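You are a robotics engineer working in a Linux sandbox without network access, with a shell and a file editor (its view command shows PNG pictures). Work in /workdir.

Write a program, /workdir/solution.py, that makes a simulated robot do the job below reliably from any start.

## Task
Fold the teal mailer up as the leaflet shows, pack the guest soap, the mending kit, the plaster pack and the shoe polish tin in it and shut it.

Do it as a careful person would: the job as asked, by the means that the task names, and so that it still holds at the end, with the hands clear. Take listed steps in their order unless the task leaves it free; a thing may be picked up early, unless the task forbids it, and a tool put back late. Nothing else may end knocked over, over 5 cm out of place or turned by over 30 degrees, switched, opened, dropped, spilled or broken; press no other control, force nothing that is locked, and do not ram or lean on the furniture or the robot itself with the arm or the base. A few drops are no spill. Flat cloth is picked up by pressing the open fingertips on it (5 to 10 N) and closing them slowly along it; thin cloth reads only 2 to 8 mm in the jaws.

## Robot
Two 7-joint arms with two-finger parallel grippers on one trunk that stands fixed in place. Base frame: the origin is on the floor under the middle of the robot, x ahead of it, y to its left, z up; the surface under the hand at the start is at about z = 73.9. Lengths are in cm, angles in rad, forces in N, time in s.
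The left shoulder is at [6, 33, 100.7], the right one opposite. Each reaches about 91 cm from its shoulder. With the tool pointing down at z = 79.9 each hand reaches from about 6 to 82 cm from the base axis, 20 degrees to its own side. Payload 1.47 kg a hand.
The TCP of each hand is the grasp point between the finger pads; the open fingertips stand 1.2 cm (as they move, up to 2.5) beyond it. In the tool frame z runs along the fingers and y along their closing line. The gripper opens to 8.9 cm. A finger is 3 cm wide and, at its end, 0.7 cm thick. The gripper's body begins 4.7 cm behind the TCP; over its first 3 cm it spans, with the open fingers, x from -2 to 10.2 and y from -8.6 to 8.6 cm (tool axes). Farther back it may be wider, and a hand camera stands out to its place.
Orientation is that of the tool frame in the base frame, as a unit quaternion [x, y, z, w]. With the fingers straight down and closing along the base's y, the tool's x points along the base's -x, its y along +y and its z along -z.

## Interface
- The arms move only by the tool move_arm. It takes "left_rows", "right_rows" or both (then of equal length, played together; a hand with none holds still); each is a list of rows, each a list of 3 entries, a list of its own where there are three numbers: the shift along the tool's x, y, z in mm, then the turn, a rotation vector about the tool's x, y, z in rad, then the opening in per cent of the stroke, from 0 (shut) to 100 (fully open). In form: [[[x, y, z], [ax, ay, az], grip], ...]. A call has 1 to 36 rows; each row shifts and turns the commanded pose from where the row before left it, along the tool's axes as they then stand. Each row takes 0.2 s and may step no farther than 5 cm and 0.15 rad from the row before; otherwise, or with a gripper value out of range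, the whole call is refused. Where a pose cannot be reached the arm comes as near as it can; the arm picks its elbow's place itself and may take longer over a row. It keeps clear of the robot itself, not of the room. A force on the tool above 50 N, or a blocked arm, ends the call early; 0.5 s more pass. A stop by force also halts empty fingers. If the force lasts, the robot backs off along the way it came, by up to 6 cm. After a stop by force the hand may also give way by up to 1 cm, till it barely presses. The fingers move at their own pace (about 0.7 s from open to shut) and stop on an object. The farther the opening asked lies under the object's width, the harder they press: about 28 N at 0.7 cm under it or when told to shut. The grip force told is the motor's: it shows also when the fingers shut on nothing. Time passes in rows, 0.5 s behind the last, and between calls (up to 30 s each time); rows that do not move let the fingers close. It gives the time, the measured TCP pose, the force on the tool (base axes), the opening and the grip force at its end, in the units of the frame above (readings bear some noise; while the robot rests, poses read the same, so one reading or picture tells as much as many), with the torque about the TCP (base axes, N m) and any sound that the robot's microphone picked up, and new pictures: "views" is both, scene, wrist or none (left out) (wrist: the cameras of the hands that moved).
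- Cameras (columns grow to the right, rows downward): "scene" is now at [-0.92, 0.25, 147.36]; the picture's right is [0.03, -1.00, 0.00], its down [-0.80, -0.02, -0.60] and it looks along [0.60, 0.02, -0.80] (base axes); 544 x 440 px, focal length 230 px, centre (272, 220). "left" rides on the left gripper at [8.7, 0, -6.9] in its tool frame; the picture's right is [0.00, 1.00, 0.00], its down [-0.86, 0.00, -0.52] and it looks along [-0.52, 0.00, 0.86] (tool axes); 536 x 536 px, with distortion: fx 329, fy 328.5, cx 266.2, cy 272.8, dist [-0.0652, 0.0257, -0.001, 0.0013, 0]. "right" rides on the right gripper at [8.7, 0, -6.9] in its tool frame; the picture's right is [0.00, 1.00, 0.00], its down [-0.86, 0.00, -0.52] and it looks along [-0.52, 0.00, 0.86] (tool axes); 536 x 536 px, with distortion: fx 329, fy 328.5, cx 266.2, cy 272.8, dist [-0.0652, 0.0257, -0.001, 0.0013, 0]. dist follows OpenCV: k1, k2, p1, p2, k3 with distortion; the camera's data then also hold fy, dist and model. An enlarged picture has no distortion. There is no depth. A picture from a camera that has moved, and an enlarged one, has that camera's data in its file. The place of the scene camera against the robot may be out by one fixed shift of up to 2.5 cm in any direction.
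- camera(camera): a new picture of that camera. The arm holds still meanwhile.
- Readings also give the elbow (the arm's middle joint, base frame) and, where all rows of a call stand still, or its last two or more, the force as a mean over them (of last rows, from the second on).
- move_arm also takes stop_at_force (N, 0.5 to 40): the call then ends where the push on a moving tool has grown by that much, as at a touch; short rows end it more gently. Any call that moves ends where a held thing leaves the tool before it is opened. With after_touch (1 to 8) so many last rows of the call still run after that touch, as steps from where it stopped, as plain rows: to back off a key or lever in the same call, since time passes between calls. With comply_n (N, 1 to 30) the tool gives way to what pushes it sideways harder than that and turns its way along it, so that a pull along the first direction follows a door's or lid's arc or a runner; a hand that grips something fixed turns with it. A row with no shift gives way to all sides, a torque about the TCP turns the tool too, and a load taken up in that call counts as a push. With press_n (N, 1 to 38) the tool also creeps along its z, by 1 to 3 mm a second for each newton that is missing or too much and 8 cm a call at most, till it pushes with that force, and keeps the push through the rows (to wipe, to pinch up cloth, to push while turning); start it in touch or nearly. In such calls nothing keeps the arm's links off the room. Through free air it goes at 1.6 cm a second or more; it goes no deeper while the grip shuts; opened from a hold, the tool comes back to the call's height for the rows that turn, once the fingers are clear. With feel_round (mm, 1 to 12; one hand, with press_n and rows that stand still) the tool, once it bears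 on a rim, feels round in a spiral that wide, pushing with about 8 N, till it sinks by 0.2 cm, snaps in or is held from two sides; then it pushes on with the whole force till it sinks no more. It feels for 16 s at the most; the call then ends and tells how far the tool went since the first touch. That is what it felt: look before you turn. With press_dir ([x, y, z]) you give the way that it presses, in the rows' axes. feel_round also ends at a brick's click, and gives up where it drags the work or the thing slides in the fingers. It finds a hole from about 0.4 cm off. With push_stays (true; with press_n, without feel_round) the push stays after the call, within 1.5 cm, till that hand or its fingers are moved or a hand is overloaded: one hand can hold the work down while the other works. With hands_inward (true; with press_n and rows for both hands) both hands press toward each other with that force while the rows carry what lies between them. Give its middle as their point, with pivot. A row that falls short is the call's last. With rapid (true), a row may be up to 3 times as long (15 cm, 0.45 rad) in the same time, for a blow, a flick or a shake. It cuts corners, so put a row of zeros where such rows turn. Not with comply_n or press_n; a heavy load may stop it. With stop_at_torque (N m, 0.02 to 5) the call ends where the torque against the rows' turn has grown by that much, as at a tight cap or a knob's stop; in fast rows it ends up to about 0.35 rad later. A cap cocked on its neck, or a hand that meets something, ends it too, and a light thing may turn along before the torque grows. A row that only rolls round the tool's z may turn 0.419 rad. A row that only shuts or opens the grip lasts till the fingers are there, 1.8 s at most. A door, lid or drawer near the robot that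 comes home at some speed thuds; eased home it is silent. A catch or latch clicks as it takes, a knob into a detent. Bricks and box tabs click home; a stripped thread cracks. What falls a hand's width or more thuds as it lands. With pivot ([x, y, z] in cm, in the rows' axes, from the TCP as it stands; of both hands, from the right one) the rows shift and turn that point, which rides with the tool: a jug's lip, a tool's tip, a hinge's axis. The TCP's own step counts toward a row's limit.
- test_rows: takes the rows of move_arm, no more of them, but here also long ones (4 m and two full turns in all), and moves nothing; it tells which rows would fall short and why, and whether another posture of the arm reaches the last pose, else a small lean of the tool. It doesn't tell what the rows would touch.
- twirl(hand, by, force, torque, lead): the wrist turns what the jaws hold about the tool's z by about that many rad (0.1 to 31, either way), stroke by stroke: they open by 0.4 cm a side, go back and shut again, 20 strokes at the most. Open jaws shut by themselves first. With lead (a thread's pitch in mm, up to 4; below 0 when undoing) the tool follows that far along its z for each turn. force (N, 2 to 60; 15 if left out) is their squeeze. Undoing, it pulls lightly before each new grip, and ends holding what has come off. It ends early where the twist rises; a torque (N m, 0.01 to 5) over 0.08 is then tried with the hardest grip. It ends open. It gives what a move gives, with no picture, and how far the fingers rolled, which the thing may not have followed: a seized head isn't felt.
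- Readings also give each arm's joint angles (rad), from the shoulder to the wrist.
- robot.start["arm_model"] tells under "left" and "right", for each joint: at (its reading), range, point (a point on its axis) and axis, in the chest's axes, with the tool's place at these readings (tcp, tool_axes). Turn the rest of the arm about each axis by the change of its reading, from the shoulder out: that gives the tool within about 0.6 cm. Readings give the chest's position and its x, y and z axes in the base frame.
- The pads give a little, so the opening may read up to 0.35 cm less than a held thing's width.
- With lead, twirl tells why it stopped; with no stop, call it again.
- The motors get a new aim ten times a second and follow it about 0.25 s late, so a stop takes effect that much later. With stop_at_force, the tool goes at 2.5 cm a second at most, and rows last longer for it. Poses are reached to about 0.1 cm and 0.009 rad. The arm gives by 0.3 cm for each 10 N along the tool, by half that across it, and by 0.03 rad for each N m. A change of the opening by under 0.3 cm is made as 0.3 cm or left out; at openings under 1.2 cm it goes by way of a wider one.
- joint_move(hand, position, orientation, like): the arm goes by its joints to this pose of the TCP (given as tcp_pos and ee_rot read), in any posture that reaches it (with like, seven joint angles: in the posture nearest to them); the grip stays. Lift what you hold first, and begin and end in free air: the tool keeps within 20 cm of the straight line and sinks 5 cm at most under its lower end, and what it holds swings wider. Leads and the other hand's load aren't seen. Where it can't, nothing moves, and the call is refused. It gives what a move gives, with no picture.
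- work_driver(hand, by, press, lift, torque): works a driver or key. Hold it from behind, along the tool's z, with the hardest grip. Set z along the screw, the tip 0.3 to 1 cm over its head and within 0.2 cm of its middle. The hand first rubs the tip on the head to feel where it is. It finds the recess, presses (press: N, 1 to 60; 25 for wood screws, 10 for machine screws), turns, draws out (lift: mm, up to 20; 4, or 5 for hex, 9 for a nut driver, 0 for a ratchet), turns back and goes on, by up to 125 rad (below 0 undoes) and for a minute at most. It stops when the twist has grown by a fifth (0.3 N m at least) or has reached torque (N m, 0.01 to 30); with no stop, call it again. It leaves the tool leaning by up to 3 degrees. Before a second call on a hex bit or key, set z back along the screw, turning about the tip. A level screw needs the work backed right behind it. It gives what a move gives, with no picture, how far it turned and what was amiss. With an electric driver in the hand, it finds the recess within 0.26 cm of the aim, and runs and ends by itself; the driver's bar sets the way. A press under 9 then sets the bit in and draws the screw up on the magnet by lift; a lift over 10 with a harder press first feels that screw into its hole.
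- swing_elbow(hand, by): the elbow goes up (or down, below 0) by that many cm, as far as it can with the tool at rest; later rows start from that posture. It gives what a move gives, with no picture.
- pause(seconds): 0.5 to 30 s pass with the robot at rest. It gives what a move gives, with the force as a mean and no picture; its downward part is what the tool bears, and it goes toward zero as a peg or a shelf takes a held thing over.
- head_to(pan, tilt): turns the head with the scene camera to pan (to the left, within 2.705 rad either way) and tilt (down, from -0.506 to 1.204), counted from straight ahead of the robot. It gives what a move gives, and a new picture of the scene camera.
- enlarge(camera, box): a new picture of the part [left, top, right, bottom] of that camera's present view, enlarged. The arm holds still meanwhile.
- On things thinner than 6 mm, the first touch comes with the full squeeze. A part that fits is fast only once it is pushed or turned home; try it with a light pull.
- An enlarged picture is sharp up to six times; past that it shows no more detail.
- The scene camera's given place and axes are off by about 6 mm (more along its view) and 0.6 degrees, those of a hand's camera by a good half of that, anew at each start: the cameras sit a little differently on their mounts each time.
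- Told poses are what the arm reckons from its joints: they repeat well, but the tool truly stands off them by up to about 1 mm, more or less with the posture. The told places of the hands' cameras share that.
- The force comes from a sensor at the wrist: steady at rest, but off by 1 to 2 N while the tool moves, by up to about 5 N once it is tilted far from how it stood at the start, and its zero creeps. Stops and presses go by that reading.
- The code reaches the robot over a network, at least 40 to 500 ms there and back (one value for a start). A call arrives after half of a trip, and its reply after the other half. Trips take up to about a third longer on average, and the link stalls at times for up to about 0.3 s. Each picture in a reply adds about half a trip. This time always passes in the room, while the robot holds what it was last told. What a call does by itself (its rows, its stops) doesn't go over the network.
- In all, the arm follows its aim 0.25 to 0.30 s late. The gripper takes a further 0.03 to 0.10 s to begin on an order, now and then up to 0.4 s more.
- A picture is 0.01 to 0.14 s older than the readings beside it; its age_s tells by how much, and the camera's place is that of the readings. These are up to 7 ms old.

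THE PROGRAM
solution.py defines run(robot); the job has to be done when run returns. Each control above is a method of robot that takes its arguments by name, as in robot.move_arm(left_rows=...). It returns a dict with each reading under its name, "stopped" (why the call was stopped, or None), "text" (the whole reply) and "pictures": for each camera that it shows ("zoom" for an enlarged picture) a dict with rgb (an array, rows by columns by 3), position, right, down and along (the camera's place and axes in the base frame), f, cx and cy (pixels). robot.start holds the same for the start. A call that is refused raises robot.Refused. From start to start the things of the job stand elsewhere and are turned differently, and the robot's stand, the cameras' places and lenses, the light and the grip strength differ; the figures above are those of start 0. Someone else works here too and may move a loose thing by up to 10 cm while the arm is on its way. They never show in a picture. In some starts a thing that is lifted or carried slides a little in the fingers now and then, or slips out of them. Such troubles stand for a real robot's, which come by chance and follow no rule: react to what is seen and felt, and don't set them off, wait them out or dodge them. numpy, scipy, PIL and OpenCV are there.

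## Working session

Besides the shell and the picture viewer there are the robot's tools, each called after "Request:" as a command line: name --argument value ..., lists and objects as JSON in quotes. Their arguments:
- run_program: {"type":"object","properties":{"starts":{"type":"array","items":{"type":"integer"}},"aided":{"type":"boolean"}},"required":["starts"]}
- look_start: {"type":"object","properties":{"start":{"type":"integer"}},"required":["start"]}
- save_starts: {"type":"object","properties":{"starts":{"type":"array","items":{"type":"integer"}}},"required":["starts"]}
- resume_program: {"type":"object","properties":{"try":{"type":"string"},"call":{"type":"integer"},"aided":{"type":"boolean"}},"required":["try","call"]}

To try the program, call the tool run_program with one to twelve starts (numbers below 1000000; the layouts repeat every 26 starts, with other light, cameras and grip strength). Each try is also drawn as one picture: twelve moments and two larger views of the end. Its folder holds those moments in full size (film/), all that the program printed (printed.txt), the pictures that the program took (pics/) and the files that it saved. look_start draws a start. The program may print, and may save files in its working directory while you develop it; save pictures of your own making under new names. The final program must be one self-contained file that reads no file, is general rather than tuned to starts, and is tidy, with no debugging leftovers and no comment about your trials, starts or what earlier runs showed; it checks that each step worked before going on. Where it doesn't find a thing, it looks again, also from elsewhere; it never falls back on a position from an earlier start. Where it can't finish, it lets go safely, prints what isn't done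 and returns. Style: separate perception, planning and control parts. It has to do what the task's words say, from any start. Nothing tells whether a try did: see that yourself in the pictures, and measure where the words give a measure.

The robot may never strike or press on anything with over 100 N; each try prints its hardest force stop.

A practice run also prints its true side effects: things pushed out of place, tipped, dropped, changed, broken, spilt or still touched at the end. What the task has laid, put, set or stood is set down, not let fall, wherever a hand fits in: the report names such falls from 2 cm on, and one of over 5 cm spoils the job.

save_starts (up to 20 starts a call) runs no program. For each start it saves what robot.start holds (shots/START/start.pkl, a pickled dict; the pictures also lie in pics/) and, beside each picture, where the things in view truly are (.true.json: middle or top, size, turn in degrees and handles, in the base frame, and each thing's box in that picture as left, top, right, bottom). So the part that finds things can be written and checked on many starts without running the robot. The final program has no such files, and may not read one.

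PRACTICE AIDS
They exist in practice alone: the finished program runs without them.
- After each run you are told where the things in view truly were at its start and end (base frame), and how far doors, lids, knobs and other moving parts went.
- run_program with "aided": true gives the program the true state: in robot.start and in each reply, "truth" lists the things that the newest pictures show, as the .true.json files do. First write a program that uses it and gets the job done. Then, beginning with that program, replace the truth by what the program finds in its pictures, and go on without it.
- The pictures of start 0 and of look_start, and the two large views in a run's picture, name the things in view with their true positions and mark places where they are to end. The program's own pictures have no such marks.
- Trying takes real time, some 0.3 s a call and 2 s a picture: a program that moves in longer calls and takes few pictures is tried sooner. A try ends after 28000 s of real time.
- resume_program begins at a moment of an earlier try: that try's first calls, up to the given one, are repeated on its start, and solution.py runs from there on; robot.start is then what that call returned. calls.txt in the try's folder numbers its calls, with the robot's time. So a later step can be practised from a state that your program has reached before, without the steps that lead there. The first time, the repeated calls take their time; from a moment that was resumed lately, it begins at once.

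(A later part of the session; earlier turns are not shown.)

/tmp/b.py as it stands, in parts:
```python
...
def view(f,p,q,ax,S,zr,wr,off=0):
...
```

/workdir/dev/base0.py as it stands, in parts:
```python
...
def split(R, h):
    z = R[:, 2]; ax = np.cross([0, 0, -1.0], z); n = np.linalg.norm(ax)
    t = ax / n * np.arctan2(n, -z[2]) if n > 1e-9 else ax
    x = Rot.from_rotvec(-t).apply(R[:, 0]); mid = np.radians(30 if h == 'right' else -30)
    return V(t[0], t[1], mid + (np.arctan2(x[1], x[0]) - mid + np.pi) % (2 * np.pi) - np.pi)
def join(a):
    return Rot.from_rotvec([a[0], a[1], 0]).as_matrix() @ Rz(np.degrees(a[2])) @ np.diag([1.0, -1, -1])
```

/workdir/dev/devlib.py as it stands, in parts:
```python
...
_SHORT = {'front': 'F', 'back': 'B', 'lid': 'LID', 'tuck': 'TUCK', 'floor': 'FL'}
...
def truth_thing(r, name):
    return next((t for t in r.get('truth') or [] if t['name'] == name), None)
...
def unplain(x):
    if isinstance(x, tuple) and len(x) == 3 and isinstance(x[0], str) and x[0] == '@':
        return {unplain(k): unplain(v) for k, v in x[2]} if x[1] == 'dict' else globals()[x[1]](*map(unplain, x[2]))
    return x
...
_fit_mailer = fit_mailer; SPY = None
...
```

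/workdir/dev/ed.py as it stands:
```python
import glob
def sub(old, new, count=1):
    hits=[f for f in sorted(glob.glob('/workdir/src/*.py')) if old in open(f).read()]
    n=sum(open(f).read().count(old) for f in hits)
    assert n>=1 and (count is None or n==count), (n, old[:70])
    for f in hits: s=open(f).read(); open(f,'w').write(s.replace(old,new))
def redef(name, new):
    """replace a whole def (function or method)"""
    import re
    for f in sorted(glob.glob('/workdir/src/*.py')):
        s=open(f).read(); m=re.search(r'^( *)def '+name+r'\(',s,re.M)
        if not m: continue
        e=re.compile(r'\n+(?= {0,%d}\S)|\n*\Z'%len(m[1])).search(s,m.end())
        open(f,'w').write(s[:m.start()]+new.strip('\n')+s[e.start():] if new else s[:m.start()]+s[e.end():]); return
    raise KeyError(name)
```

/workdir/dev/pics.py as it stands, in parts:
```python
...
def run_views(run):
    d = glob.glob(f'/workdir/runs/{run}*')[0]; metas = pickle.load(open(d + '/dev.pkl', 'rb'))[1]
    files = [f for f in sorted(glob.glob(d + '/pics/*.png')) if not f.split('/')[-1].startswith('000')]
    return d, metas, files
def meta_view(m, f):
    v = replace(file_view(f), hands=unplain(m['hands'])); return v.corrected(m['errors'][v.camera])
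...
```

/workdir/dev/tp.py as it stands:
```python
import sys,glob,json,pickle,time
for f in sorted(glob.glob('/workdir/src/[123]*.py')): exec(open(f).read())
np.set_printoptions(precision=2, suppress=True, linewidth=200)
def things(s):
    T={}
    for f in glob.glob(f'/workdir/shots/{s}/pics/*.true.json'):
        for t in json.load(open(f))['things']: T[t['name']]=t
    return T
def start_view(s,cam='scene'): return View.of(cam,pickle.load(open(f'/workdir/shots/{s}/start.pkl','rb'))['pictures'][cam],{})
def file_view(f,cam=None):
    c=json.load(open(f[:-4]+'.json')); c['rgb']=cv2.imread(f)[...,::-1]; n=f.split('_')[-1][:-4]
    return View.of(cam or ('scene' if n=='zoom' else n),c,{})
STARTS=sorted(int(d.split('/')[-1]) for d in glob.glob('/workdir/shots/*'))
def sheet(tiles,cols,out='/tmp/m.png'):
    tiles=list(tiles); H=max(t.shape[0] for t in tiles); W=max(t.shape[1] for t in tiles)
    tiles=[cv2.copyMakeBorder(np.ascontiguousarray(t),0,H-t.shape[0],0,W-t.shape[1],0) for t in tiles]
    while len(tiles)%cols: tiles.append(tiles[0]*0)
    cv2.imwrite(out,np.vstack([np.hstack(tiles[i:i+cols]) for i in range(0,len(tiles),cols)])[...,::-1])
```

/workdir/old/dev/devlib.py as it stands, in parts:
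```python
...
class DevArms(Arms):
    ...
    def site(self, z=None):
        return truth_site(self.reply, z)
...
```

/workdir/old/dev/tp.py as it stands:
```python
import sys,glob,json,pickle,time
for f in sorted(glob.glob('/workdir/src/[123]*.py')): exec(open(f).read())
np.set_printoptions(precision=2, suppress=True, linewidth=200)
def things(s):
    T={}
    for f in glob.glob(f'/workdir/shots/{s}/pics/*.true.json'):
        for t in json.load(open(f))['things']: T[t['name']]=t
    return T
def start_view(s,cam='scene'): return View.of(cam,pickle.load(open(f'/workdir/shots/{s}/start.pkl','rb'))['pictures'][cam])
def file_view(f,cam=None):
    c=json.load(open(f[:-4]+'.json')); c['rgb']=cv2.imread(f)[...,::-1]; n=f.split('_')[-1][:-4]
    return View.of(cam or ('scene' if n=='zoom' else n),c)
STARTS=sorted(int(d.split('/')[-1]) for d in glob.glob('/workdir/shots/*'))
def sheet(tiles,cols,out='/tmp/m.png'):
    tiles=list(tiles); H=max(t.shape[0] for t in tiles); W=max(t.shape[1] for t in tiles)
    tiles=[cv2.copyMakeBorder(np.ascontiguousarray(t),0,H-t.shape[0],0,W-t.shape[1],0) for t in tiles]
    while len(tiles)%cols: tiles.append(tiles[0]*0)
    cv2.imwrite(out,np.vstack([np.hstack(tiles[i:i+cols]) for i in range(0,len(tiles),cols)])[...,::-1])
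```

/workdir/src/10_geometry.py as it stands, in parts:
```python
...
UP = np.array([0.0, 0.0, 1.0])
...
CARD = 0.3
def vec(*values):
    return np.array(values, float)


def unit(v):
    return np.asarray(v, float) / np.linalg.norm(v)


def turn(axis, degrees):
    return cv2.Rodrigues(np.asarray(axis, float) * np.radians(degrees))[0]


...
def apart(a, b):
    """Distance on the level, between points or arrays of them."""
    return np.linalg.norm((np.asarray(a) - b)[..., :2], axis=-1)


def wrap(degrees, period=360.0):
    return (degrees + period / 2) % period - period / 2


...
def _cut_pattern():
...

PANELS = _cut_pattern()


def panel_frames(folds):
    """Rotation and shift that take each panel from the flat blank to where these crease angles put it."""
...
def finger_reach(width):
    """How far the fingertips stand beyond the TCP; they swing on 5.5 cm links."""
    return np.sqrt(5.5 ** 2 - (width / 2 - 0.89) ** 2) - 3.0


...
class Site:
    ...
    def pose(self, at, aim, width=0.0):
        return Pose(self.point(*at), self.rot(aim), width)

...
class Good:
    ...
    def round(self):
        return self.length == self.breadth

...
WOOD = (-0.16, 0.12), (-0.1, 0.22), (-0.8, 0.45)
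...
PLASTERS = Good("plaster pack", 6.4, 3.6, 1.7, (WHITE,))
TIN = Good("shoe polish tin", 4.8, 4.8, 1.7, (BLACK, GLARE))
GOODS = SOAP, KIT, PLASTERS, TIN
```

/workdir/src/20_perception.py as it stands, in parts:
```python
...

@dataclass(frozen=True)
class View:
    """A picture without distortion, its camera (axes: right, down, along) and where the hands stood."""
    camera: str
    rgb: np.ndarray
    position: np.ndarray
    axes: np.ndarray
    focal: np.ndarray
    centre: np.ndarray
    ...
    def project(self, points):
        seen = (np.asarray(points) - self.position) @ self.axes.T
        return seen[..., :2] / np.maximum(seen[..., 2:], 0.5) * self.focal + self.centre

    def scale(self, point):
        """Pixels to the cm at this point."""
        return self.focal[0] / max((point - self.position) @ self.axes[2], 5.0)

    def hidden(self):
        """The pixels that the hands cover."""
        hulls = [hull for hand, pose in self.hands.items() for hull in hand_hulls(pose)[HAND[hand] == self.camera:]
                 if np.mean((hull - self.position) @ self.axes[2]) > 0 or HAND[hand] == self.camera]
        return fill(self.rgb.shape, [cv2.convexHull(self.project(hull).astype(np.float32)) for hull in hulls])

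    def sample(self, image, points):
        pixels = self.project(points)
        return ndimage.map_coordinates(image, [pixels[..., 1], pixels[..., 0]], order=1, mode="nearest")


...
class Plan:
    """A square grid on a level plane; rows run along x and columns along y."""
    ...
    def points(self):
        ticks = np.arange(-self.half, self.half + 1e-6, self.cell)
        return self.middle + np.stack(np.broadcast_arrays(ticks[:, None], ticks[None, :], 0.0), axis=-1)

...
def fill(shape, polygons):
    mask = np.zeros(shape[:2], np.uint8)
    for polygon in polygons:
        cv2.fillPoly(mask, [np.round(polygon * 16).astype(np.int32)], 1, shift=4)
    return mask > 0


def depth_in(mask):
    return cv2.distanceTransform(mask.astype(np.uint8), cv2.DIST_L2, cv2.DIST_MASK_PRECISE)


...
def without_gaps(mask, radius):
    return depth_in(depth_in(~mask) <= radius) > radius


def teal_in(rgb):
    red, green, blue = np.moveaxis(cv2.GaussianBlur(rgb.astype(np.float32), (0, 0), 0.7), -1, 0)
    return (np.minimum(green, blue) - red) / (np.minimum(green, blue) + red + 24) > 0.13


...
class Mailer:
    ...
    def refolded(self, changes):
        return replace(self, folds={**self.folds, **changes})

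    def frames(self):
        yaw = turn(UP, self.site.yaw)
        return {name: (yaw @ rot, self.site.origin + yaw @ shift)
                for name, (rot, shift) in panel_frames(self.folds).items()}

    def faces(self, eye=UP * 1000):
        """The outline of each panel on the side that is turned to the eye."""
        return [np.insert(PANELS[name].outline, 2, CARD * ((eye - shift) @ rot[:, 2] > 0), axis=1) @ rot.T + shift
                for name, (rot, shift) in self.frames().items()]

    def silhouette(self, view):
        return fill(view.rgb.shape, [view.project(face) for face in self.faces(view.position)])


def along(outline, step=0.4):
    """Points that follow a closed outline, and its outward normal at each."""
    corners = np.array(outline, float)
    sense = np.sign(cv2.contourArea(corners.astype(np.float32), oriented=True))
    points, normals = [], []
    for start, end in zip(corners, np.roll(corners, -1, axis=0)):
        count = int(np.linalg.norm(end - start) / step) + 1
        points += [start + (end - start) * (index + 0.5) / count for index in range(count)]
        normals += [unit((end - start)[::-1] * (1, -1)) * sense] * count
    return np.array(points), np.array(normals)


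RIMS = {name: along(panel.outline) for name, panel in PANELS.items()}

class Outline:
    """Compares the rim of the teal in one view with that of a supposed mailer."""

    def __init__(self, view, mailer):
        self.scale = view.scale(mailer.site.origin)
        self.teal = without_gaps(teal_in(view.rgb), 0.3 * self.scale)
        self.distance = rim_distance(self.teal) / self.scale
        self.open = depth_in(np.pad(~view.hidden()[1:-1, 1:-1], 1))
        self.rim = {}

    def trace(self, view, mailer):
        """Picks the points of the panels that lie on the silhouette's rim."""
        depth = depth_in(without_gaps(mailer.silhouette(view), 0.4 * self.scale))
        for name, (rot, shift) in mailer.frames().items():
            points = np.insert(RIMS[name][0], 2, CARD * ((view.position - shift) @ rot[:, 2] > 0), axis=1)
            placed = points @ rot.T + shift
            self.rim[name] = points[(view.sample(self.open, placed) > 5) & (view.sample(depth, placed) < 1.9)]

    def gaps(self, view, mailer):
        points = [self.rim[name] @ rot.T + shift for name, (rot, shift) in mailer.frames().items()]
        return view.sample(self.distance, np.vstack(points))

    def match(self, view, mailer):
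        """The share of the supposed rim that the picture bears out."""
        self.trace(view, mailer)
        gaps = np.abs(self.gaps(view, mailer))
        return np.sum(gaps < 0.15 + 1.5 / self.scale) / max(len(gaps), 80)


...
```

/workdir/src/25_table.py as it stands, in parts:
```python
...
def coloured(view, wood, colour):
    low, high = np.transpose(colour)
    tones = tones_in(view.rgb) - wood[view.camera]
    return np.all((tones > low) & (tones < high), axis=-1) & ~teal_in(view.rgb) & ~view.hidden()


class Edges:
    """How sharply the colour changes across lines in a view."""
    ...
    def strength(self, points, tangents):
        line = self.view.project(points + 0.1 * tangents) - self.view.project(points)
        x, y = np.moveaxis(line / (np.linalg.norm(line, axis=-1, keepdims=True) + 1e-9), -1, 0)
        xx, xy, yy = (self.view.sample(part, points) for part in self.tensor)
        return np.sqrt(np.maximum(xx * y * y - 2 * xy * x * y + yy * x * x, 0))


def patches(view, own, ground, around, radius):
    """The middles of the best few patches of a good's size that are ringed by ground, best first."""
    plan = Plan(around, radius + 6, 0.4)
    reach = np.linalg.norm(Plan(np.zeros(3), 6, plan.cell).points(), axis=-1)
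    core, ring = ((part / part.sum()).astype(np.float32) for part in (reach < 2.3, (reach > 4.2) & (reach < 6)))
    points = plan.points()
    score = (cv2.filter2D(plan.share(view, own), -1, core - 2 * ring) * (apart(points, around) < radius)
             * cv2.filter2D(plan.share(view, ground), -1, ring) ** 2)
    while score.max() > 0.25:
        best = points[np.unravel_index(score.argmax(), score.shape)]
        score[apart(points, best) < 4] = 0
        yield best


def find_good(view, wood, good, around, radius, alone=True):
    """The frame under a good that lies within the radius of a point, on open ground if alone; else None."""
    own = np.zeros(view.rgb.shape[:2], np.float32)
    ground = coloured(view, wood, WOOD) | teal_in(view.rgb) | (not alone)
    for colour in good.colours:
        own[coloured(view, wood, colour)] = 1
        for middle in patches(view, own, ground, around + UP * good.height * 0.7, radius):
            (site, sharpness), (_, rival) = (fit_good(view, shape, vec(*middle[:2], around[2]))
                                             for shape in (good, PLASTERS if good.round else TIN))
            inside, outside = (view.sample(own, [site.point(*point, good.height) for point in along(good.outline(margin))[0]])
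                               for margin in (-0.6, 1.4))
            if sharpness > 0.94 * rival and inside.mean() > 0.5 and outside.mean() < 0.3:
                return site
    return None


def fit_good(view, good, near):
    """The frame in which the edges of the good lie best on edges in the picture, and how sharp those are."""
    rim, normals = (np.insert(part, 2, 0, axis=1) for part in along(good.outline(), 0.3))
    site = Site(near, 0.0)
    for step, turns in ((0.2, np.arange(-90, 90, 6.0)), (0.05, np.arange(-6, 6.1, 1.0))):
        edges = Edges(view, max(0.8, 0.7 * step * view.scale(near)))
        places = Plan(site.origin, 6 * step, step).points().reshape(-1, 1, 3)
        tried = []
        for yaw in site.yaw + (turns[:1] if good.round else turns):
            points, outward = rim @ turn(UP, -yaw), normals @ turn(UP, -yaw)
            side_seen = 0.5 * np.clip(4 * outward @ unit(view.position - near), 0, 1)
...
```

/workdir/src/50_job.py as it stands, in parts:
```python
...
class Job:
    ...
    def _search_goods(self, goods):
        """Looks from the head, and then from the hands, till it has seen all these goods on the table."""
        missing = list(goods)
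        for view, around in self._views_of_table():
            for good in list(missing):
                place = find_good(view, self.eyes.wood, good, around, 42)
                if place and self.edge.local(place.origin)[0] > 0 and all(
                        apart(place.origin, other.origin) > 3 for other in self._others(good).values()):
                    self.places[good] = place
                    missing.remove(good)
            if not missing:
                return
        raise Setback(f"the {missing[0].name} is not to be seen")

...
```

View /workdir/runs/037_start5/film.png

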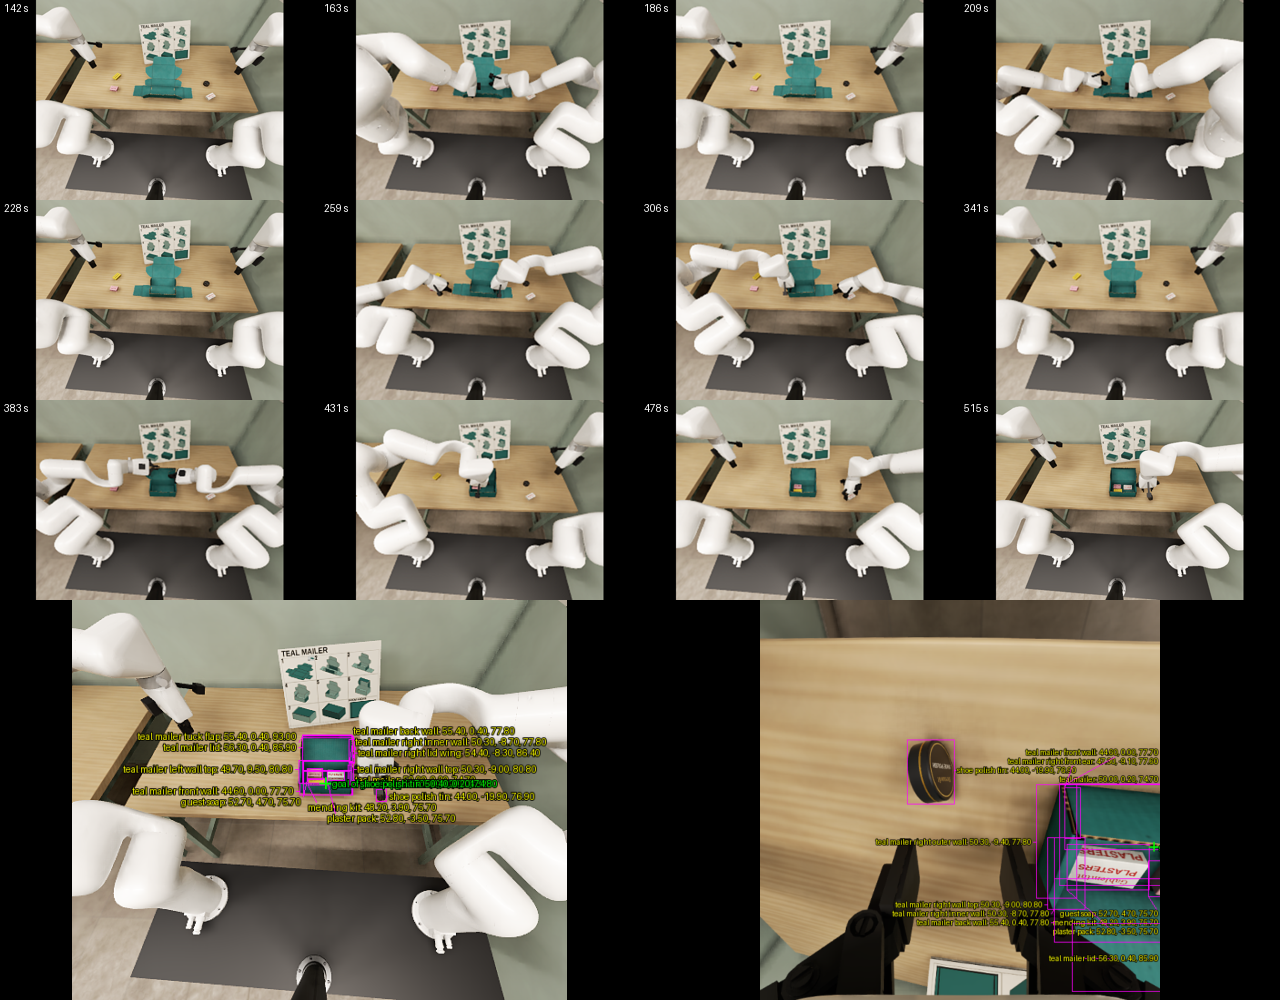

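```bash
cd /workdir
python3 - <<'EOF'
exec(open('/workdir/dev/ed.py').read())
# ---------- geometry
redef('hand_hulls','''
def hand_boxes(width):
    """Boxes in the tool frame that enclose a hand: its camera first, then its body, links and fingers."""
    half, tip = width / 2, finger_reach(width)
    boxes = [((3.7, 10.8), (-1.6, 1.6), (-13.0, -6.2)), ((-3.9, 3.9), (-5.1, 5.1), (-32.0, -4.7)),
             ((-6.2, -3.7), (-1.8, 1.8), (-13.0, -8.3))]
    for side in (1, -1):
        for thick, reach, rise, length in ((1.8, min(half + 5.4, 8.8), 5.4, 3), (1.8, half + 3, 4, 2), (1.6, half + 1.4, 0, 4)):
            boxes.append(((-thick, thick), sorted((side * half * (rise == 0), side * reach)), (tip - rise - length, tip - rise)))
    return np.array(boxes)


def hand_hulls(pose):
    return [np.array(list(product(*box))) @ pose.rot.T + pose.tcp for box in hand_boxes(pose.width) + (-0.15, 0.15)]


def hand_meets(pose, points):
    """Whether any of the points lies in the hand, or in its way as it comes along its axis."""
    local, boxes = ((points - pose.tcp) @ pose.rot)[:, None], hand_boxes(pose.width)
    return bool(np.any(np.all((local < boxes[..., 1]) & (local > boxes[..., 0] - (0, 0, 8)), axis=-1)))
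''')
sub('''@dataclass(frozen=True)
class Good:''','''@dataclass(frozen=True)
class Place(Site):
    """The frame under a good, with u along it. After a fall the good may stand on its narrow side."""
    standing: bool = False


@dataclass(frozen=True)
class Good:''')
import re
f='/workdir/src/20_perception.py'; s=open(f).read(); a=s.index('def along('); b=s.index('class Outline'); al=s[a:b]
a2=s.index('@dataclass(frozen=True)\nclass Mailer'); ml=s[a2:a]; open(f,'w').write(s[:a2]+s[b:])
sub('''PANELS = _cut_pattern()


''',al.replace('RIMS =','PANELS = _cut_pattern()\nRIMS ='))
ml=ml[:ml.index('    def silhouette')]+'''    def cloud(self):
        """Points all over the card."""
        rings = [(np.insert(RIMS[name][0] * part + RIMS[name][0].mean(axis=0) * (1 - part), 2, CARD / 2, axis=1), frame)
                 for name, frame in self.frames().items() for part in (1.0, 0.65, 0.3)]
        return np.vstack([ring @ rot.T + shift for ring, (rot, shift) in rings])


'''
sub('''@dataclass(frozen=True)
class Place''',ml+'''@dataclass(frozen=True)
class Place''')
sub("depth = depth_in(without_gaps(mailer.silhouette(view), 0.4 * self.scale))","""silhouette = fill(view.rgb.shape, [view.project(face) for face in mailer.faces(view.position)])
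        depth = depth_in(without_gaps(silhouette, 0.4 * self.scale))""")
redef('outline','''
    def rims(self, place):
        """Points round the good's two broad faces, and the outward normal of its side at each."""
        u, v = self.length / 2, self.breadth / 2
        corners = [(u * np.cos(angle), v * np.sin(angle)) for angle in np.radians(range(0, 360, 15))]
        rim, outward = (np.insert(part, 2, 0, axis=1)
                        for part in along(corners if self.round else [(u, v), (-u, v), (-u, -v), (u, -v)], 0.3))
        rot = turn(UP, place.yaw) @ turn((1, 0, 0), 90 * place.standing)
        middle = place.origin + UP * (v if place.standing else self.height / 2)
        return middle + np.array([rim + UP * self.height * half for half in (-0.5, 0.5)]) @ rot.T, outward @ rot.T
''')
# ---------- perception
redef('find_good','''
def find_good(view, wood, good, around, radius, alone=True):
    """The place of a good that lies within the radius of a point, on open ground if alone; else None."""
    own = np.zeros(view.rgb.shape[:2], bool)
    ground = coloured(view, wood, WOOD) | teal_in(view.rgb) | (not alone)
    shapes = (good, False), (good, True), (PLASTERS if good.round else TIN, False)
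    for colour in good.colours:
        own |= coloured(view, wood, colour)
        for middle in patches(view, own, ground, around + UP * 1.4, radius):
            fits = [fit_good(view, shape, Place(vec(*middle[:2], around[2]), 0.0, standing=standing)) for shape, standing in shapes]
            overlaps = [overlap(view, own, shape, place) for (shape, _), (place, _) in zip(shapes, fits)]
            best = np.argmax([sharpness for _, sharpness in fits] * vec(*overlaps) * (1.0, 0.93, 0.88))
            DBG.append((good.name[:2], best, [round(s / fits[0][1], 2) for _, s in fits[1:]], overlaps))
            if best < 2 and overlaps[best] > 0.42:
                return fits[best][0]
    return None
DBG = []


def overlap(view, own, good, place):
    """How well the good's supposed silhouette and the pixels of its colour round there agree, from 0 to 1."""
    corners = view.project(np.vstack(good.rims(place)[0])).astype(np.float32)
    supposed = fill(own.shape, [cv2.convexHull(corners)])
    nearby = (depth_in(~supposed) < 2.0 * view.scale(place.origin)) & ~view.hidden()
    return np.sum(supposed & own) / max(np.sum((supposed | own) & nearby), 1)
''')
redef('fit_good','''
def fit_good(view, good, place):
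    """The place near this one at which the good's edges lie best on edges in the picture, and how sharp those are."""
    to_eye = unit(view.position - place.origin)
    for step, turns in ((0.2, np.arange(-90, 90, 6.0)), (0.05, np.arange(-6, 6.1, 1.0))):
        edges = Edges(view, max(0.8, 0.7 * step * view.scale(place.origin)))
        shifts = Plan(np.zeros(3), 6 * step, step).points().reshape(-1, 1, 3)
        tried = []
        for yaw in place.yaw + (turns[:1] if good.round and not place.standing else turns):
            rims, outward = good.rims(replace(place, yaw=yaw))
            far, near = sorted(rims, key=lambda rim: rim[0] @ to_eye)
            side_seen = 0.5 * np.clip(4 * outward @ to_eye, 0, 1)
            score = sum(np.sqrt(edges.strength(rim + shifts, np.cross(near - far, outward))) @ weights
                        for rim, weights in ((near, 1 - side_seen), (far, side_seen))) / len(near)
            tried.append((score.max(), replace(place, origin=place.origin + shifts[score.argmax(), 0], yaw=yaw)))
        sharpness, place = max(tried, key=lambda entry: entry[0])
    return place, sharpness
''')
EOF
cat > dev/t_goods.py <<'EOF'
exec(open('/workdir/dev/pics.py').read())
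for run in sys.argv[1:]:
    d,metas,files=run_views(run); wood=metas[-1]['wood']; err=metas[-1]['errors']; known={}; n=0; bad=0; ratios=[]
    for m,f in list(zip(metas,files)):
        if not any(k in ' '.join(m['where'][-2:]) for k in ('survey','_views_of','_reach_for','stock','test')) and m['where']: continue
        m['errors']=err; v=meta_view(m,f)
        for g in GOODS:
            t=truth_thing(m,g.name)
            if not t: continue
            c=vec(*t['centre'][:2],t['foot_top_z'][0]); px=v.project(c)
            if not (20<px[0]<v.rgb.shape[1]-20 and 20<px[1]<v.rgb.shape[0]-20) or v.sample(depth_in(~v.hidden()),[c])[0]<4*v.scale(c): continue
            DBG.clear(); t0=time.time(); r=find_good(v,wood,g,c,14,'stock' not in ' '.join(m['where'])); n+=1
            dy=0 if r is None or (g.round and not r.standing) else wrap(r.yaw-t['yaw'],180)
            if r is None or apart(r.origin,c)>.9 or abs(dy)>5 or r.standing or t['tilt']>20:
                print(run[-2:],f.split('/')[-1][:-4],g.name[:4],t['tilt'],None if r is None else f"{apart(r.origin,c):.1f}/{dy:.0f}/{r.standing}",[(int(e[1]),np.array(e[2]),np.array(e[3])) for e in DBG][:3])
            else: e=DBG[-1]; ratios.append([e[3][0],e[2][0]*e[3][1]/e[3][0],e[2][1]*e[3][2]/e[3][0],time.time()-t0])
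    R=np.array(ratios); print(run,n,'min overlap',R[:,0].min().round(2),'max ratios',R[:,1:].max(0))
EOF
python3 dev/t_goods.py 033_start1 033_start2 033_start3 035_start5 037 | sed 's/array//g'
```

```text
t1 005_scene mend 0 1.0/-2/False [(0, ([0.91, 1.  ]), ([0.72, 0.68, 0.63]))]
t1 030_scene mend 0 1.1/-1/False [(0, ([0.91, 0.99]), ([0.7 , 0.72, 0.65]))]
033_start1 39 min overlap 0.66 max ratios [1.03 1.07 1.49]
t2 005_scene gues 0 0.1/8/False [(0, ([0.94, 0.98]), ([0.67, 0.55, 0.68]))]
t2 030_scene gues 0 0.1/8/False [(0, ([0.94, 0.98]), ([0.67, 0.55, 0.68]))]
033_start2 20 min overlap 0.66 max ratios [1.02 0.81 0.66]
t3 005_scene mend 0 1.5/-3/False [(0, ([0.91, 0.99]), ([0.62, 0.71, 0.62]))]
t3 006_scene mend 0 1.2/-1/False [(0, ([0.89, 0.97]), ([0.63, 0.68, 0.62]))]
t3 007_scene mend 0 1.3/-2/False [(0, ([0.9 , 0.97]), ([0.62, 0.69, 0.62]))]
t3 032_scene mend 0 1.3/-2/False [(0, ([0.9 , 0.97]), ([0.63, 0.7 , 0.63]))]
033_start3 25 min overlap 0.71 max ratios [0.96 0.85 0.69]
035_start5 19 min overlap 0.68 max ratios [1.07 0.84 1.32]
37 267_right mend 0 None []
037 6 min overlap 0.63 max ratios [0.59 0.56 0.67]
```

```bash
cd /workdir && python3 - <<'EOF'
exec(open('/workdir/dev/ed.py').read())
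sub('''def patches(''','''def flap_angle(view, mailer, flap):
    """How far a flap is folded, from the cut edges that it turns to the camera."""
    edges = Edges(view, max(0.8, 0.15 * view.scale(mailer.site.origin)))
    panel, (rim, outward) = PANELS[flap], RIMS[flap]
    free = np.abs((rim - panel.crease) @ panel.axis[::-1]) > 1.0
    sharpness = {}
    for angle in range(-30, 136, 3):
        rot, shift = mailer.refolded({flap: angle}).frames()[flap]
        points, normals = np.insert(rim, 2, CARD / 2, axis=1) @ rot.T + shift, outward @ rot[:, :2].T
        weights = free * np.maximum(normals @ unit(view.position - points[0]), 0)
        sharpness[angle] = np.sqrt(edges.strength(points, np.cross(rot[:, 2], normals))) @ weights / (weights.sum() + 1)
    DBG.append(sharpness)
    return max(sharpness, key=sharpness.get)


def patches(''')
EOF
cat > dev/t_flaps.py <<'EOF'
exec(open('/workdir/dev/pics.py').read())
for run in sys.argv[1:]:
    d,metas,files=run_views(run)
    for m,f in zip(metas,files):
        if m['camera']!='scene' or len(m['where'])!=2 or not m['where'][-1].startswith('look'): continue
        v=meta_view(m,f); M=unplain(m['mailer']); M,_=_fit_mailer([v],M); o=[]
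        E=lambda s:[('front ear',s),('back ear',s)]
        for fl in {1:['front'],2:['front'],3:['front']+E(1)+E(-1),4:E(1)+E(-1),5:E(1)+E(-1),7:[('wing',1),('wing',-1)],8:[('wing',1),('wing',-1)]}.get(m['step'],[]):
            a=flap_angle(v,M,fl); S=DBG[-1]; o.append(f"{_SHORT[fl]}={a}({m['known'].get(fl,0):.0f})x{max(s for k,s in S.items() if abs(k-a)>20)/S[a]:.2f}")
        print(run[-3:],m['step'],*o)
EOF
python3 dev/t_flaps.py 035_start1 035_start5 036 037 033_start3
```

```text
rt1 1 F=57(0)x0.48
rt1 2 F=57(77)x0.77
rt1 3 F=57(77)x0.79 lFE=-18(-10)x0.35 lBE=135(-1)x0.36 rFE=-18(-10)x0.46 rBE=-12(-1)x0.60
rt1 3 F=57(77)x0.72 lFE=-15(-10)x0.41 lBE=3(-1)x0.70 rFE=-18(-10)x0.41 rBE=0(-1)x0.83
rt1 4 lFE=84(-10)x0.98 lBE=129(-1)x0.43 rFE=90(89)x0.39 rBE=87(87)x0.41
rt1 4 lFE=-18(-10)x0.46 lBE=18(-1)x0.72 rFE=93(89)x0.42 rBE=90(87)x0.38
rt5 1 F=60(-0)x0.53
rt5 2 F=63(78)x0.53
rt5 3 F=54(78)x0.69 lFE=-21(-14)x0.51 lBE=129(-1)x0.37 rFE=-21(-14)x0.49 rBE=-6(-1)x0.61
rt5 3 F=57(78)x0.61 lFE=-21(-14)x0.44 lBE=9(-1)x0.70 rFE=-21(-14)x0.53 rBE=9(-1)x0.75
rt5 4 lFE=84(-14)x0.94 lBE=129(-1)x0.38 rFE=87(86)x0.45 rBE=87(87)x0.36
rt5 4 lFE=-21(-14)x0.51 lBE=21(-1)x0.57 rFE=90(86)x0.40 rBE=87(87)x0.35
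rt5 5 lFE=90(88)x0.48 lBE=90(90)x0.33 rFE=90(86)x0.89 rBE=135(87)x0.48
rt5 5 lFE=93(88)x0.49 lBE=93(90)x0.32 rFE=90(86)x0.40 rBE=87(87)x0.32
036 4 lFE=135(-14)x0.63 lBE=-12(-1)x0.74 rFE=78(88)x0.97 rBE=0(84)x0.32
036 4 lFE=6(-14)x0.56 lBE=135(-1)x0.83 rFE=87(88)x0.71 rBE=81(84)x0.55
036 5 lFE=-6(88)x0.96 lBE=0(85)x0.42 rFE=117(88)x0.67 rBE=30(84)x0.70
036 5 lFE=87(88)x0.56 lBE=84(85)x0.80 rFE=21(88)x0.78 rBE=135(84)x0.90
037 8 lW=0(88)x0.76 rW=135(85)x0.76
rt3 1 F=60(-0)x0.50
rt3 2 F=60(78)x0.67
rt3 3 F=54(78)x0.72 lFE=-21(-15)x0.50 lBE=-9(-1)x0.72 rFE=-15(-15)x0.53 rBE=-6(-1)x0.69
rt3 4 lFE=-15(-15)x0.52 lBE=-9(-1)x0.90 rFE=90(87)x0.48 rBE=87(85)x0.51
rt3 5 lFE=93(89)x0.44 lBE=87(86)x0.32 rFE=90(87)x0.46 rBE=87(85)x0.35
rt3 6
```

```bash
cd /workdir && wc -l src/* && cat src/10_geometry.py
```

```text
  317 src/10_geometry.py
  200 src/20_perception.py
  147 src/25_table.py
  201 src/30_planning.py
  127 src/35_folding.py
  147 src/40_control.py
  404 src/50_job.py
   14 src/60_run.py
 1557 total
"""Folds the teal mailer, packs four small goods in it and shuts it.

Lengths are in cm and angles in degrees unless a name says otherwise. The mailer's own frame has its
origin on the table under the middle of its floor, u toward the lid, v to the left and z up.
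"""
import re
from dataclasses import dataclass, replace
from functools import partial
from itertools import product

import cv2
import numpy as np
from scipy import ndimage
from scipy.optimize import least_squares
from scipy.spatial.transform import Rotation

# ======================================================================================================
# Geometry: the mailer, the hands and frames on the table
# ======================================================================================================

LEFT, RIGHT = 1, -1
HAND = {LEFT: "left", RIGHT: "right"}
UP = np.array([0.0, 0.0, 1.0])
SHOULDER = {hand: np.array([6.0, 33.0 * hand, 100.7]) for hand in HAND}
CARD = 0.3


def vec(*values):
    return np.array(values, float)


def unit(v):
    return np.asarray(v, float) / np.linalg.norm(v)


def turn(axis, degrees):
    return cv2.Rodrigues(np.asarray(axis, float) * np.radians(degrees))[0]


def bearing_of(v):
    return np.degrees(np.arctan2(v[1], v[0]))


def apart(a, b):
    """Distance on the level, between points or arrays of them."""
    return np.linalg.norm((np.asarray(a) - b)[..., :2], axis=-1)


def wrap(degrees, period=360.0):
    return (degrees + period / 2) % period - period / 2


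@dataclass(frozen=True)
class Panel:
    """One stiff piece of the blank, as it lies flat: its crease and its outline in (u, v)."""
    parent: object
    crease: tuple
    axis: tuple
    outline: tuple


def _both_halves(half):
    return tuple(half) + tuple((u, -v) for u, v in reversed(half))


def _cut_pattern():
    panels = {
        "floor": Panel(None, (-5.4, 0), (0, -1), _both_halves([(-5.4, 9.58), (5.4, 9.58)])),
        "front": Panel("floor", (-5.4, 0), (0, 1), _both_halves(
            [(-10.45, 0.3), (-10.8, 0.85), (-11.45, 1.05), (-11.45, 9.24), (-5.4, 9.24)])),
        "back": Panel("floor", (5.4, 0), (0, -1), _both_halves([(5.4, 9.24), (11.52, 9.24)])),
        "lid": Panel("back", (11.52, 0), (0, -1), _both_halves([(11.52, 8.4), (21.96, 8.4)])),
        "tuck": Panel("lid", (21.96, 0), (0, -1), _both_halves(
            [(21.96, 7.9), (25.2, 7.9), (26.2, 7.6), (27.0, 6.8), (27.35, 5.7)])),
    }
    ear = [(5.7, 9.24), (5.7, 13.6), (6.1, 14.05), (9.8, 14.05), (11.1, 11.65), (11.3, 9.24)]
    wing = [(11.75, 8.4), (11.9, 9.4), (12.5, 10.6), (13.6, 11.8), (16.1, 13.55), (19.5, 13.55), (21.25, 8.4)]
    for side in (LEFT, RIGHT):
        for name, parent, crease, outline in (
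                ("front ear", "front", 9.24, [(-u, v) for u, v in reversed(ear)]),
                ("back ear", "back", 9.24, ear),
                ("wing", "lid", 8.4, wing),
                ("outer", "floor", 9.58, [(-5.55, 9.58), (-5.55, 15.68), (5.55, 15.68), (5.55, 9.58)]),
                ("top", ("outer", side), 15.68, [(-5.15, 15.68), (-5.15, 16.35), (5.15, 16.35), (5.15, 15.68)]),
                ("inner", ("top", side), 16.35, [(-5.15, 16.35), (-4.8, 22.05), (4.8, 22.05), (5.15, 16.35)])):
            points = tuple((u, side * v) for u, v in outline[::side])
            panels[name, side] = Panel(parent, (0, side * crease), (side, 0), points)
    return panels


def along(outline, step=0.4):
    """Points that follow a closed outline, and its outward normal at each."""
    corners = np.array(outline, float)
    sense = np.sign(cv2.contourArea(corners.astype(np.float32), oriented=True))
    points, normals = [], []
    for start, end in zip(corners, np.roll(corners, -1, axis=0)):
        count = int(np.linalg.norm(end - start) / step) + 1
        points += [start + (end - start) * (index + 0.5) / count for index in range(count)]
        normals += [unit((end - start)[::-1] * (1, -1)) * sense] * count
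    return np.array(points), np.array(normals)


PANELS = _cut_pattern()
RIMS = {name: along(panel.outline) for name, panel in PANELS.items()}


def panel_frames(folds):
    """Rotation and shift that take each panel from the flat blank to where these crease angles put it."""
    frames = {None: (np.eye(3), np.zeros(3))}
    for name, panel in PANELS.items():
        rot, shift = frames[panel.parent]
        bend = turn((*panel.axis, 0), folds.get(name, 0.0))
        crease = vec(*panel.crease, CARD / 2)
        frames[name] = rot @ bend, shift + rot @ (crease - bend @ crease)
    del frames[None]
    return frames


@dataclass(frozen=True)
class Pose:
    """A hand: the point midway between its fingertips, its tool axes and its opening."""
    tip: np.ndarray
    rot: np.ndarray
    width: float = 0.0

    @property
    def tcp(self):
        return self.tip - self.rot[:, 2] * finger_reach(self.width)

    @property
    def lowest(self):
        """The height of the lowest corner of the shut fingertips."""
        return self.tip[2] + np.min(SHUT_TIP @ self.rot[2])

    def shifted(self, by):
        return replace(self, tip=self.tip + by)

    def backed(self, by):
        return self.shifted(-self.rot[:, 2] * by)

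    def opened(self, width):
        return replace(self, width=width)

    def turned(self, about, axis, degrees):
        rot = turn(axis, degrees)
        return replace(self, tip=about + rot @ (self.tip - about), rot=rot @ self.rot)


def finger_reach(width):
    """How far the fingertips stand beyond the TCP; they swing on 5.5 cm links."""
    return np.sqrt(5.5 ** 2 - (width / 2 - 0.89) ** 2) - 3.0


def attitude(lean_x, lean_y, heading):
    """Tool axes with the wrist leaning so far toward x and y, and the camera on the side of the heading."""
    return turn((-lean_y, lean_x, 0), 1.0) @ turn(UP, heading) @ np.diag([1.0, -1.0, -1.0])


def lean_and_heading(pose, hand):
    """The reverse of attitude, with the heading inside the span that this hand's wrist can roll through."""
    back = -pose.rot[:, 2]
    lean = back[:2] / max(np.hypot(*back[:2]), 1e-9) * np.degrees(np.arccos(np.clip(back[2], -1, 1)))
    camera = turn((-lean[1], lean[0], 0), -1.0) @ pose.rot[:, 0]
    middle = bearing_of(pose.tip - SHOULDER[hand]) - 15.0 * hand
    return vec(*lean, middle + wrap(bearing_of(camera) - middle))


def stretch(pose, hand):
    """How far from the shoulder the wrist joint is; it lies behind the tool and beside its axis."""
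    axis = pose.rot[:, 2]
    inward = SHOULDER[hand] - (pose.tcp - 24.7 * axis)
    return np.linalg.norm(inward - 7.6 * unit(inward - axis * (inward @ axis)))


def hand_boxes(width):
    """Boxes in the tool frame that enclose a hand: its camera first, then its body, links and fingers."""
    half, tip = width / 2, finger_reach(width)
    boxes = [((3.7, 10.8), (-1.6, 1.6), (-13.0, -6.2)), ((-3.9, 3.9), (-5.1, 5.1), (-32.0, -4.7)),
             ((-6.2, -3.7), (-1.8, 1.8), (-13.0, -8.3))]
    for side in (1, -1):
        for thick, reach, rise, length in ((1.8, min(half + 5.4, 8.8), 5.4, 3), (1.8, half + 3, 4, 2), (1.6, half + 1.4, 0, 4)):
            boxes.append(((-thick, thick), sorted((side * half * (rise == 0), side * reach)), (tip - rise - length, tip - rise)))
    return np.array(boxes)


def hand_hulls(pose):
    return [np.array(list(product(*box))) @ pose.rot.T + pose.tcp for box in hand_boxes(pose.width) + (-0.15, 0.15)]


def hand_meets(pose, points):
    """Whether any of the points lies in the hand, or in its way as it comes along its axis."""
    local, boxes = ((points - pose.tcp) @ pose.rot)[:, None], hand_boxes(pose.width)
    return bool(np.any(np.all((local < boxes[..., 1]) & (local > boxes[..., 0] - (0, 0, 8)), axis=-1)))


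SHUT_TIP = np.array([(a * x, b * y, z) for x, y, z in ((1.5, 0.65, 0.0), (0.6, 1.3, -0.85))
                     for a in (1, -1) for b in (1, -1)])


@dataclass(frozen=True)
class Site:
    """A frame on the table. With side = RIGHT it is mirrored, so that v counts outward on that side."""
    origin: np.ndarray
    yaw: float
    side: int = LEFT

    def on(self, side):
        return replace(self, side=side)

    def direction(self, u, v, z):
        return turn(UP, self.yaw) @ vec(u, self.side * v, z)

    def point(self, u, v, z):
        return self.origin + self.direction(u, v, z)

    def local(self, point):
        return (np.asarray(point) - self.origin) @ turn(UP, self.yaw) * (1, self.side, 1)

    def rot(self, aim):
        lean_u, lean_v, heading = aim
        return turn(UP, self.yaw) @ attitude(lean_u, self.side * lean_v, self.side * heading)

    def pose(self, at, aim, width=0.0):
        return Pose(self.point(*at), self.rot(aim), width)

    def against(self, panel, spot, folds, aim, gap=0.0, inside=False):
        """Shut fingertips that touch a panel's outside (or inside) at a spot of the flat blank."""
        rot, shift = panel_frames(folds)[panel]
        yaw = turn(UP, self.yaw)
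        point = self.origin + yaw @ (rot @ vec(spot[0], self.side * spot[1], CARD * inside) + shift)
        normal = yaw @ rot[:, 2] * (1 if inside else -1)
        tool = self.rot(aim)
        return Pose(point + normal * (gap - np.min(SHUT_TIP @ tool.T @ normal)), tool)

    def pinching(self, panel, spot, folds, bearing, camera):
        """Jaws shut on a panel, with their tips at a spot of the flat blank.

        The wrist lies in the panel's plane, at a bearing from u toward v as the blank lies flat; the camera is
        a quarter turn further on (1) or back (-1).
        """
        rot, shift = panel_frames(folds)[panel]
        yaw = turn(UP, self.yaw)
        point = self.origin + yaw @ (rot @ vec(spot[0], self.side * spot[1], CARD / 2) + shift)
        wrist, lens = (yaw @ rot @ turn(UP, self.side * angle)[:, 0] for angle in (bearing, bearing + 90 * camera))
        return Pose(point, np.column_stack([lens, np.cross(lens, wrist), -wrist]))


@dataclass(frozen=True)
class Mailer:
    """Where the mailer lies and how far each crease is folded."""
    site: Site
    folds: dict

    def moved(self, x, y, yaw):
        return replace(self, site=Site(self.site.origin + vec(x, y, 0), self.site.yaw + yaw))

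    def refolded(self, changes):
        return replace(self, folds={**self.folds, **changes})

    def frames(self):
        yaw = turn(UP, self.site.yaw)
        return {name: (yaw @ rot, self.site.origin + yaw @ shift)
                for name, (rot, shift) in panel_frames(self.folds).items()}

    def faces(self, eye=UP * 1000):
        """The outline of each panel on the side that is turned to the eye."""
        return [np.insert(PANELS[name].outline, 2, CARD * ((eye - shift) @ rot[:, 2] > 0), axis=1) @ rot.T + shift
                for name, (rot, shift) in self.frames().items()]

    def cloud(self):
        """Points all over the card."""
        rings = [(np.insert(RIMS[name][0] * part + RIMS[name][0].mean(axis=0) * (1 - part), 2, CARD / 2, axis=1), frame)
                 for name, frame in self.frames().items() for part in (1.0, 0.65, 0.3)]
        return np.vstack([ring @ rot.T + shift for ring, (rot, shift) in rings])


@dataclass(frozen=True)
class Place(Site):
    """The frame under a good, with u along it. After a fall the good may stand on its narrow side."""
    standing: bool = False


@dataclass(frozen=True)
class Good:
    """A thing to pack: its size and its colours, each as ranges of pink, yellow and light against the wood."""
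    name: str
    length: float
    breadth: float
    height: float
    colours: tuple

    @property
    def round(self):
        return self.length == self.breadth

    def rims(self, place):
        """Points round the good's two broad faces, and the outward normal of its side at each."""
        u, v = self.length / 2, self.breadth / 2
        corners = [(u * np.cos(angle), v * np.sin(angle)) for angle in np.radians(range(0, 360, 15))]
        rim, outward = (np.insert(part, 2, 0, axis=1)
                        for part in along(corners if self.round else [(u, v), (-u, v), (-u, -v), (u, -v)], 0.3))
        rot = turn(UP, place.yaw) @ turn((1, 0, 0), 90 * place.standing)
        middle = place.origin + UP * (v if place.standing else self.height / 2)
        return middle + np.array([rim + UP * self.height * half for half in (-0.5, 0.5)]) @ rot.T, outward @ rot.T


WOOD = (-0.16, 0.12), (-0.1, 0.22), (-0.8, 0.45)
PINK = (0.23, 0.9), (-0.6, -0.1), (-1.0, 0.6)
YELLOW = (-2.0, -0.25), (0.25, 2.0), (-1.0, 0.6)
WHITE = (0.0, 0.23), (-0.6, -0.1), (-0.6, 0.9)
BLACK = (-0.4, 0.4), (-0.6, 0.3), (-4.0, -0.65)
GLARE = (0.0, 0.4), (-0.7, -0.1), (-1.0, 0.9)
SOAP = Good("guest soap", 5.6, 3.8, 1.8, (PINK,))
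KIT = Good("mending kit", 6.2, 4.0, 1.7, (YELLOW,))
PLASTERS = Good("plaster pack", 6.4, 3.6, 1.7, (WHITE,))
TIN = Good("shoe polish tin", 4.8, 4.8, 1.7, (BLACK, GLARE))
GOODS = SOAP, KIT, PLASTERS, TIN
```

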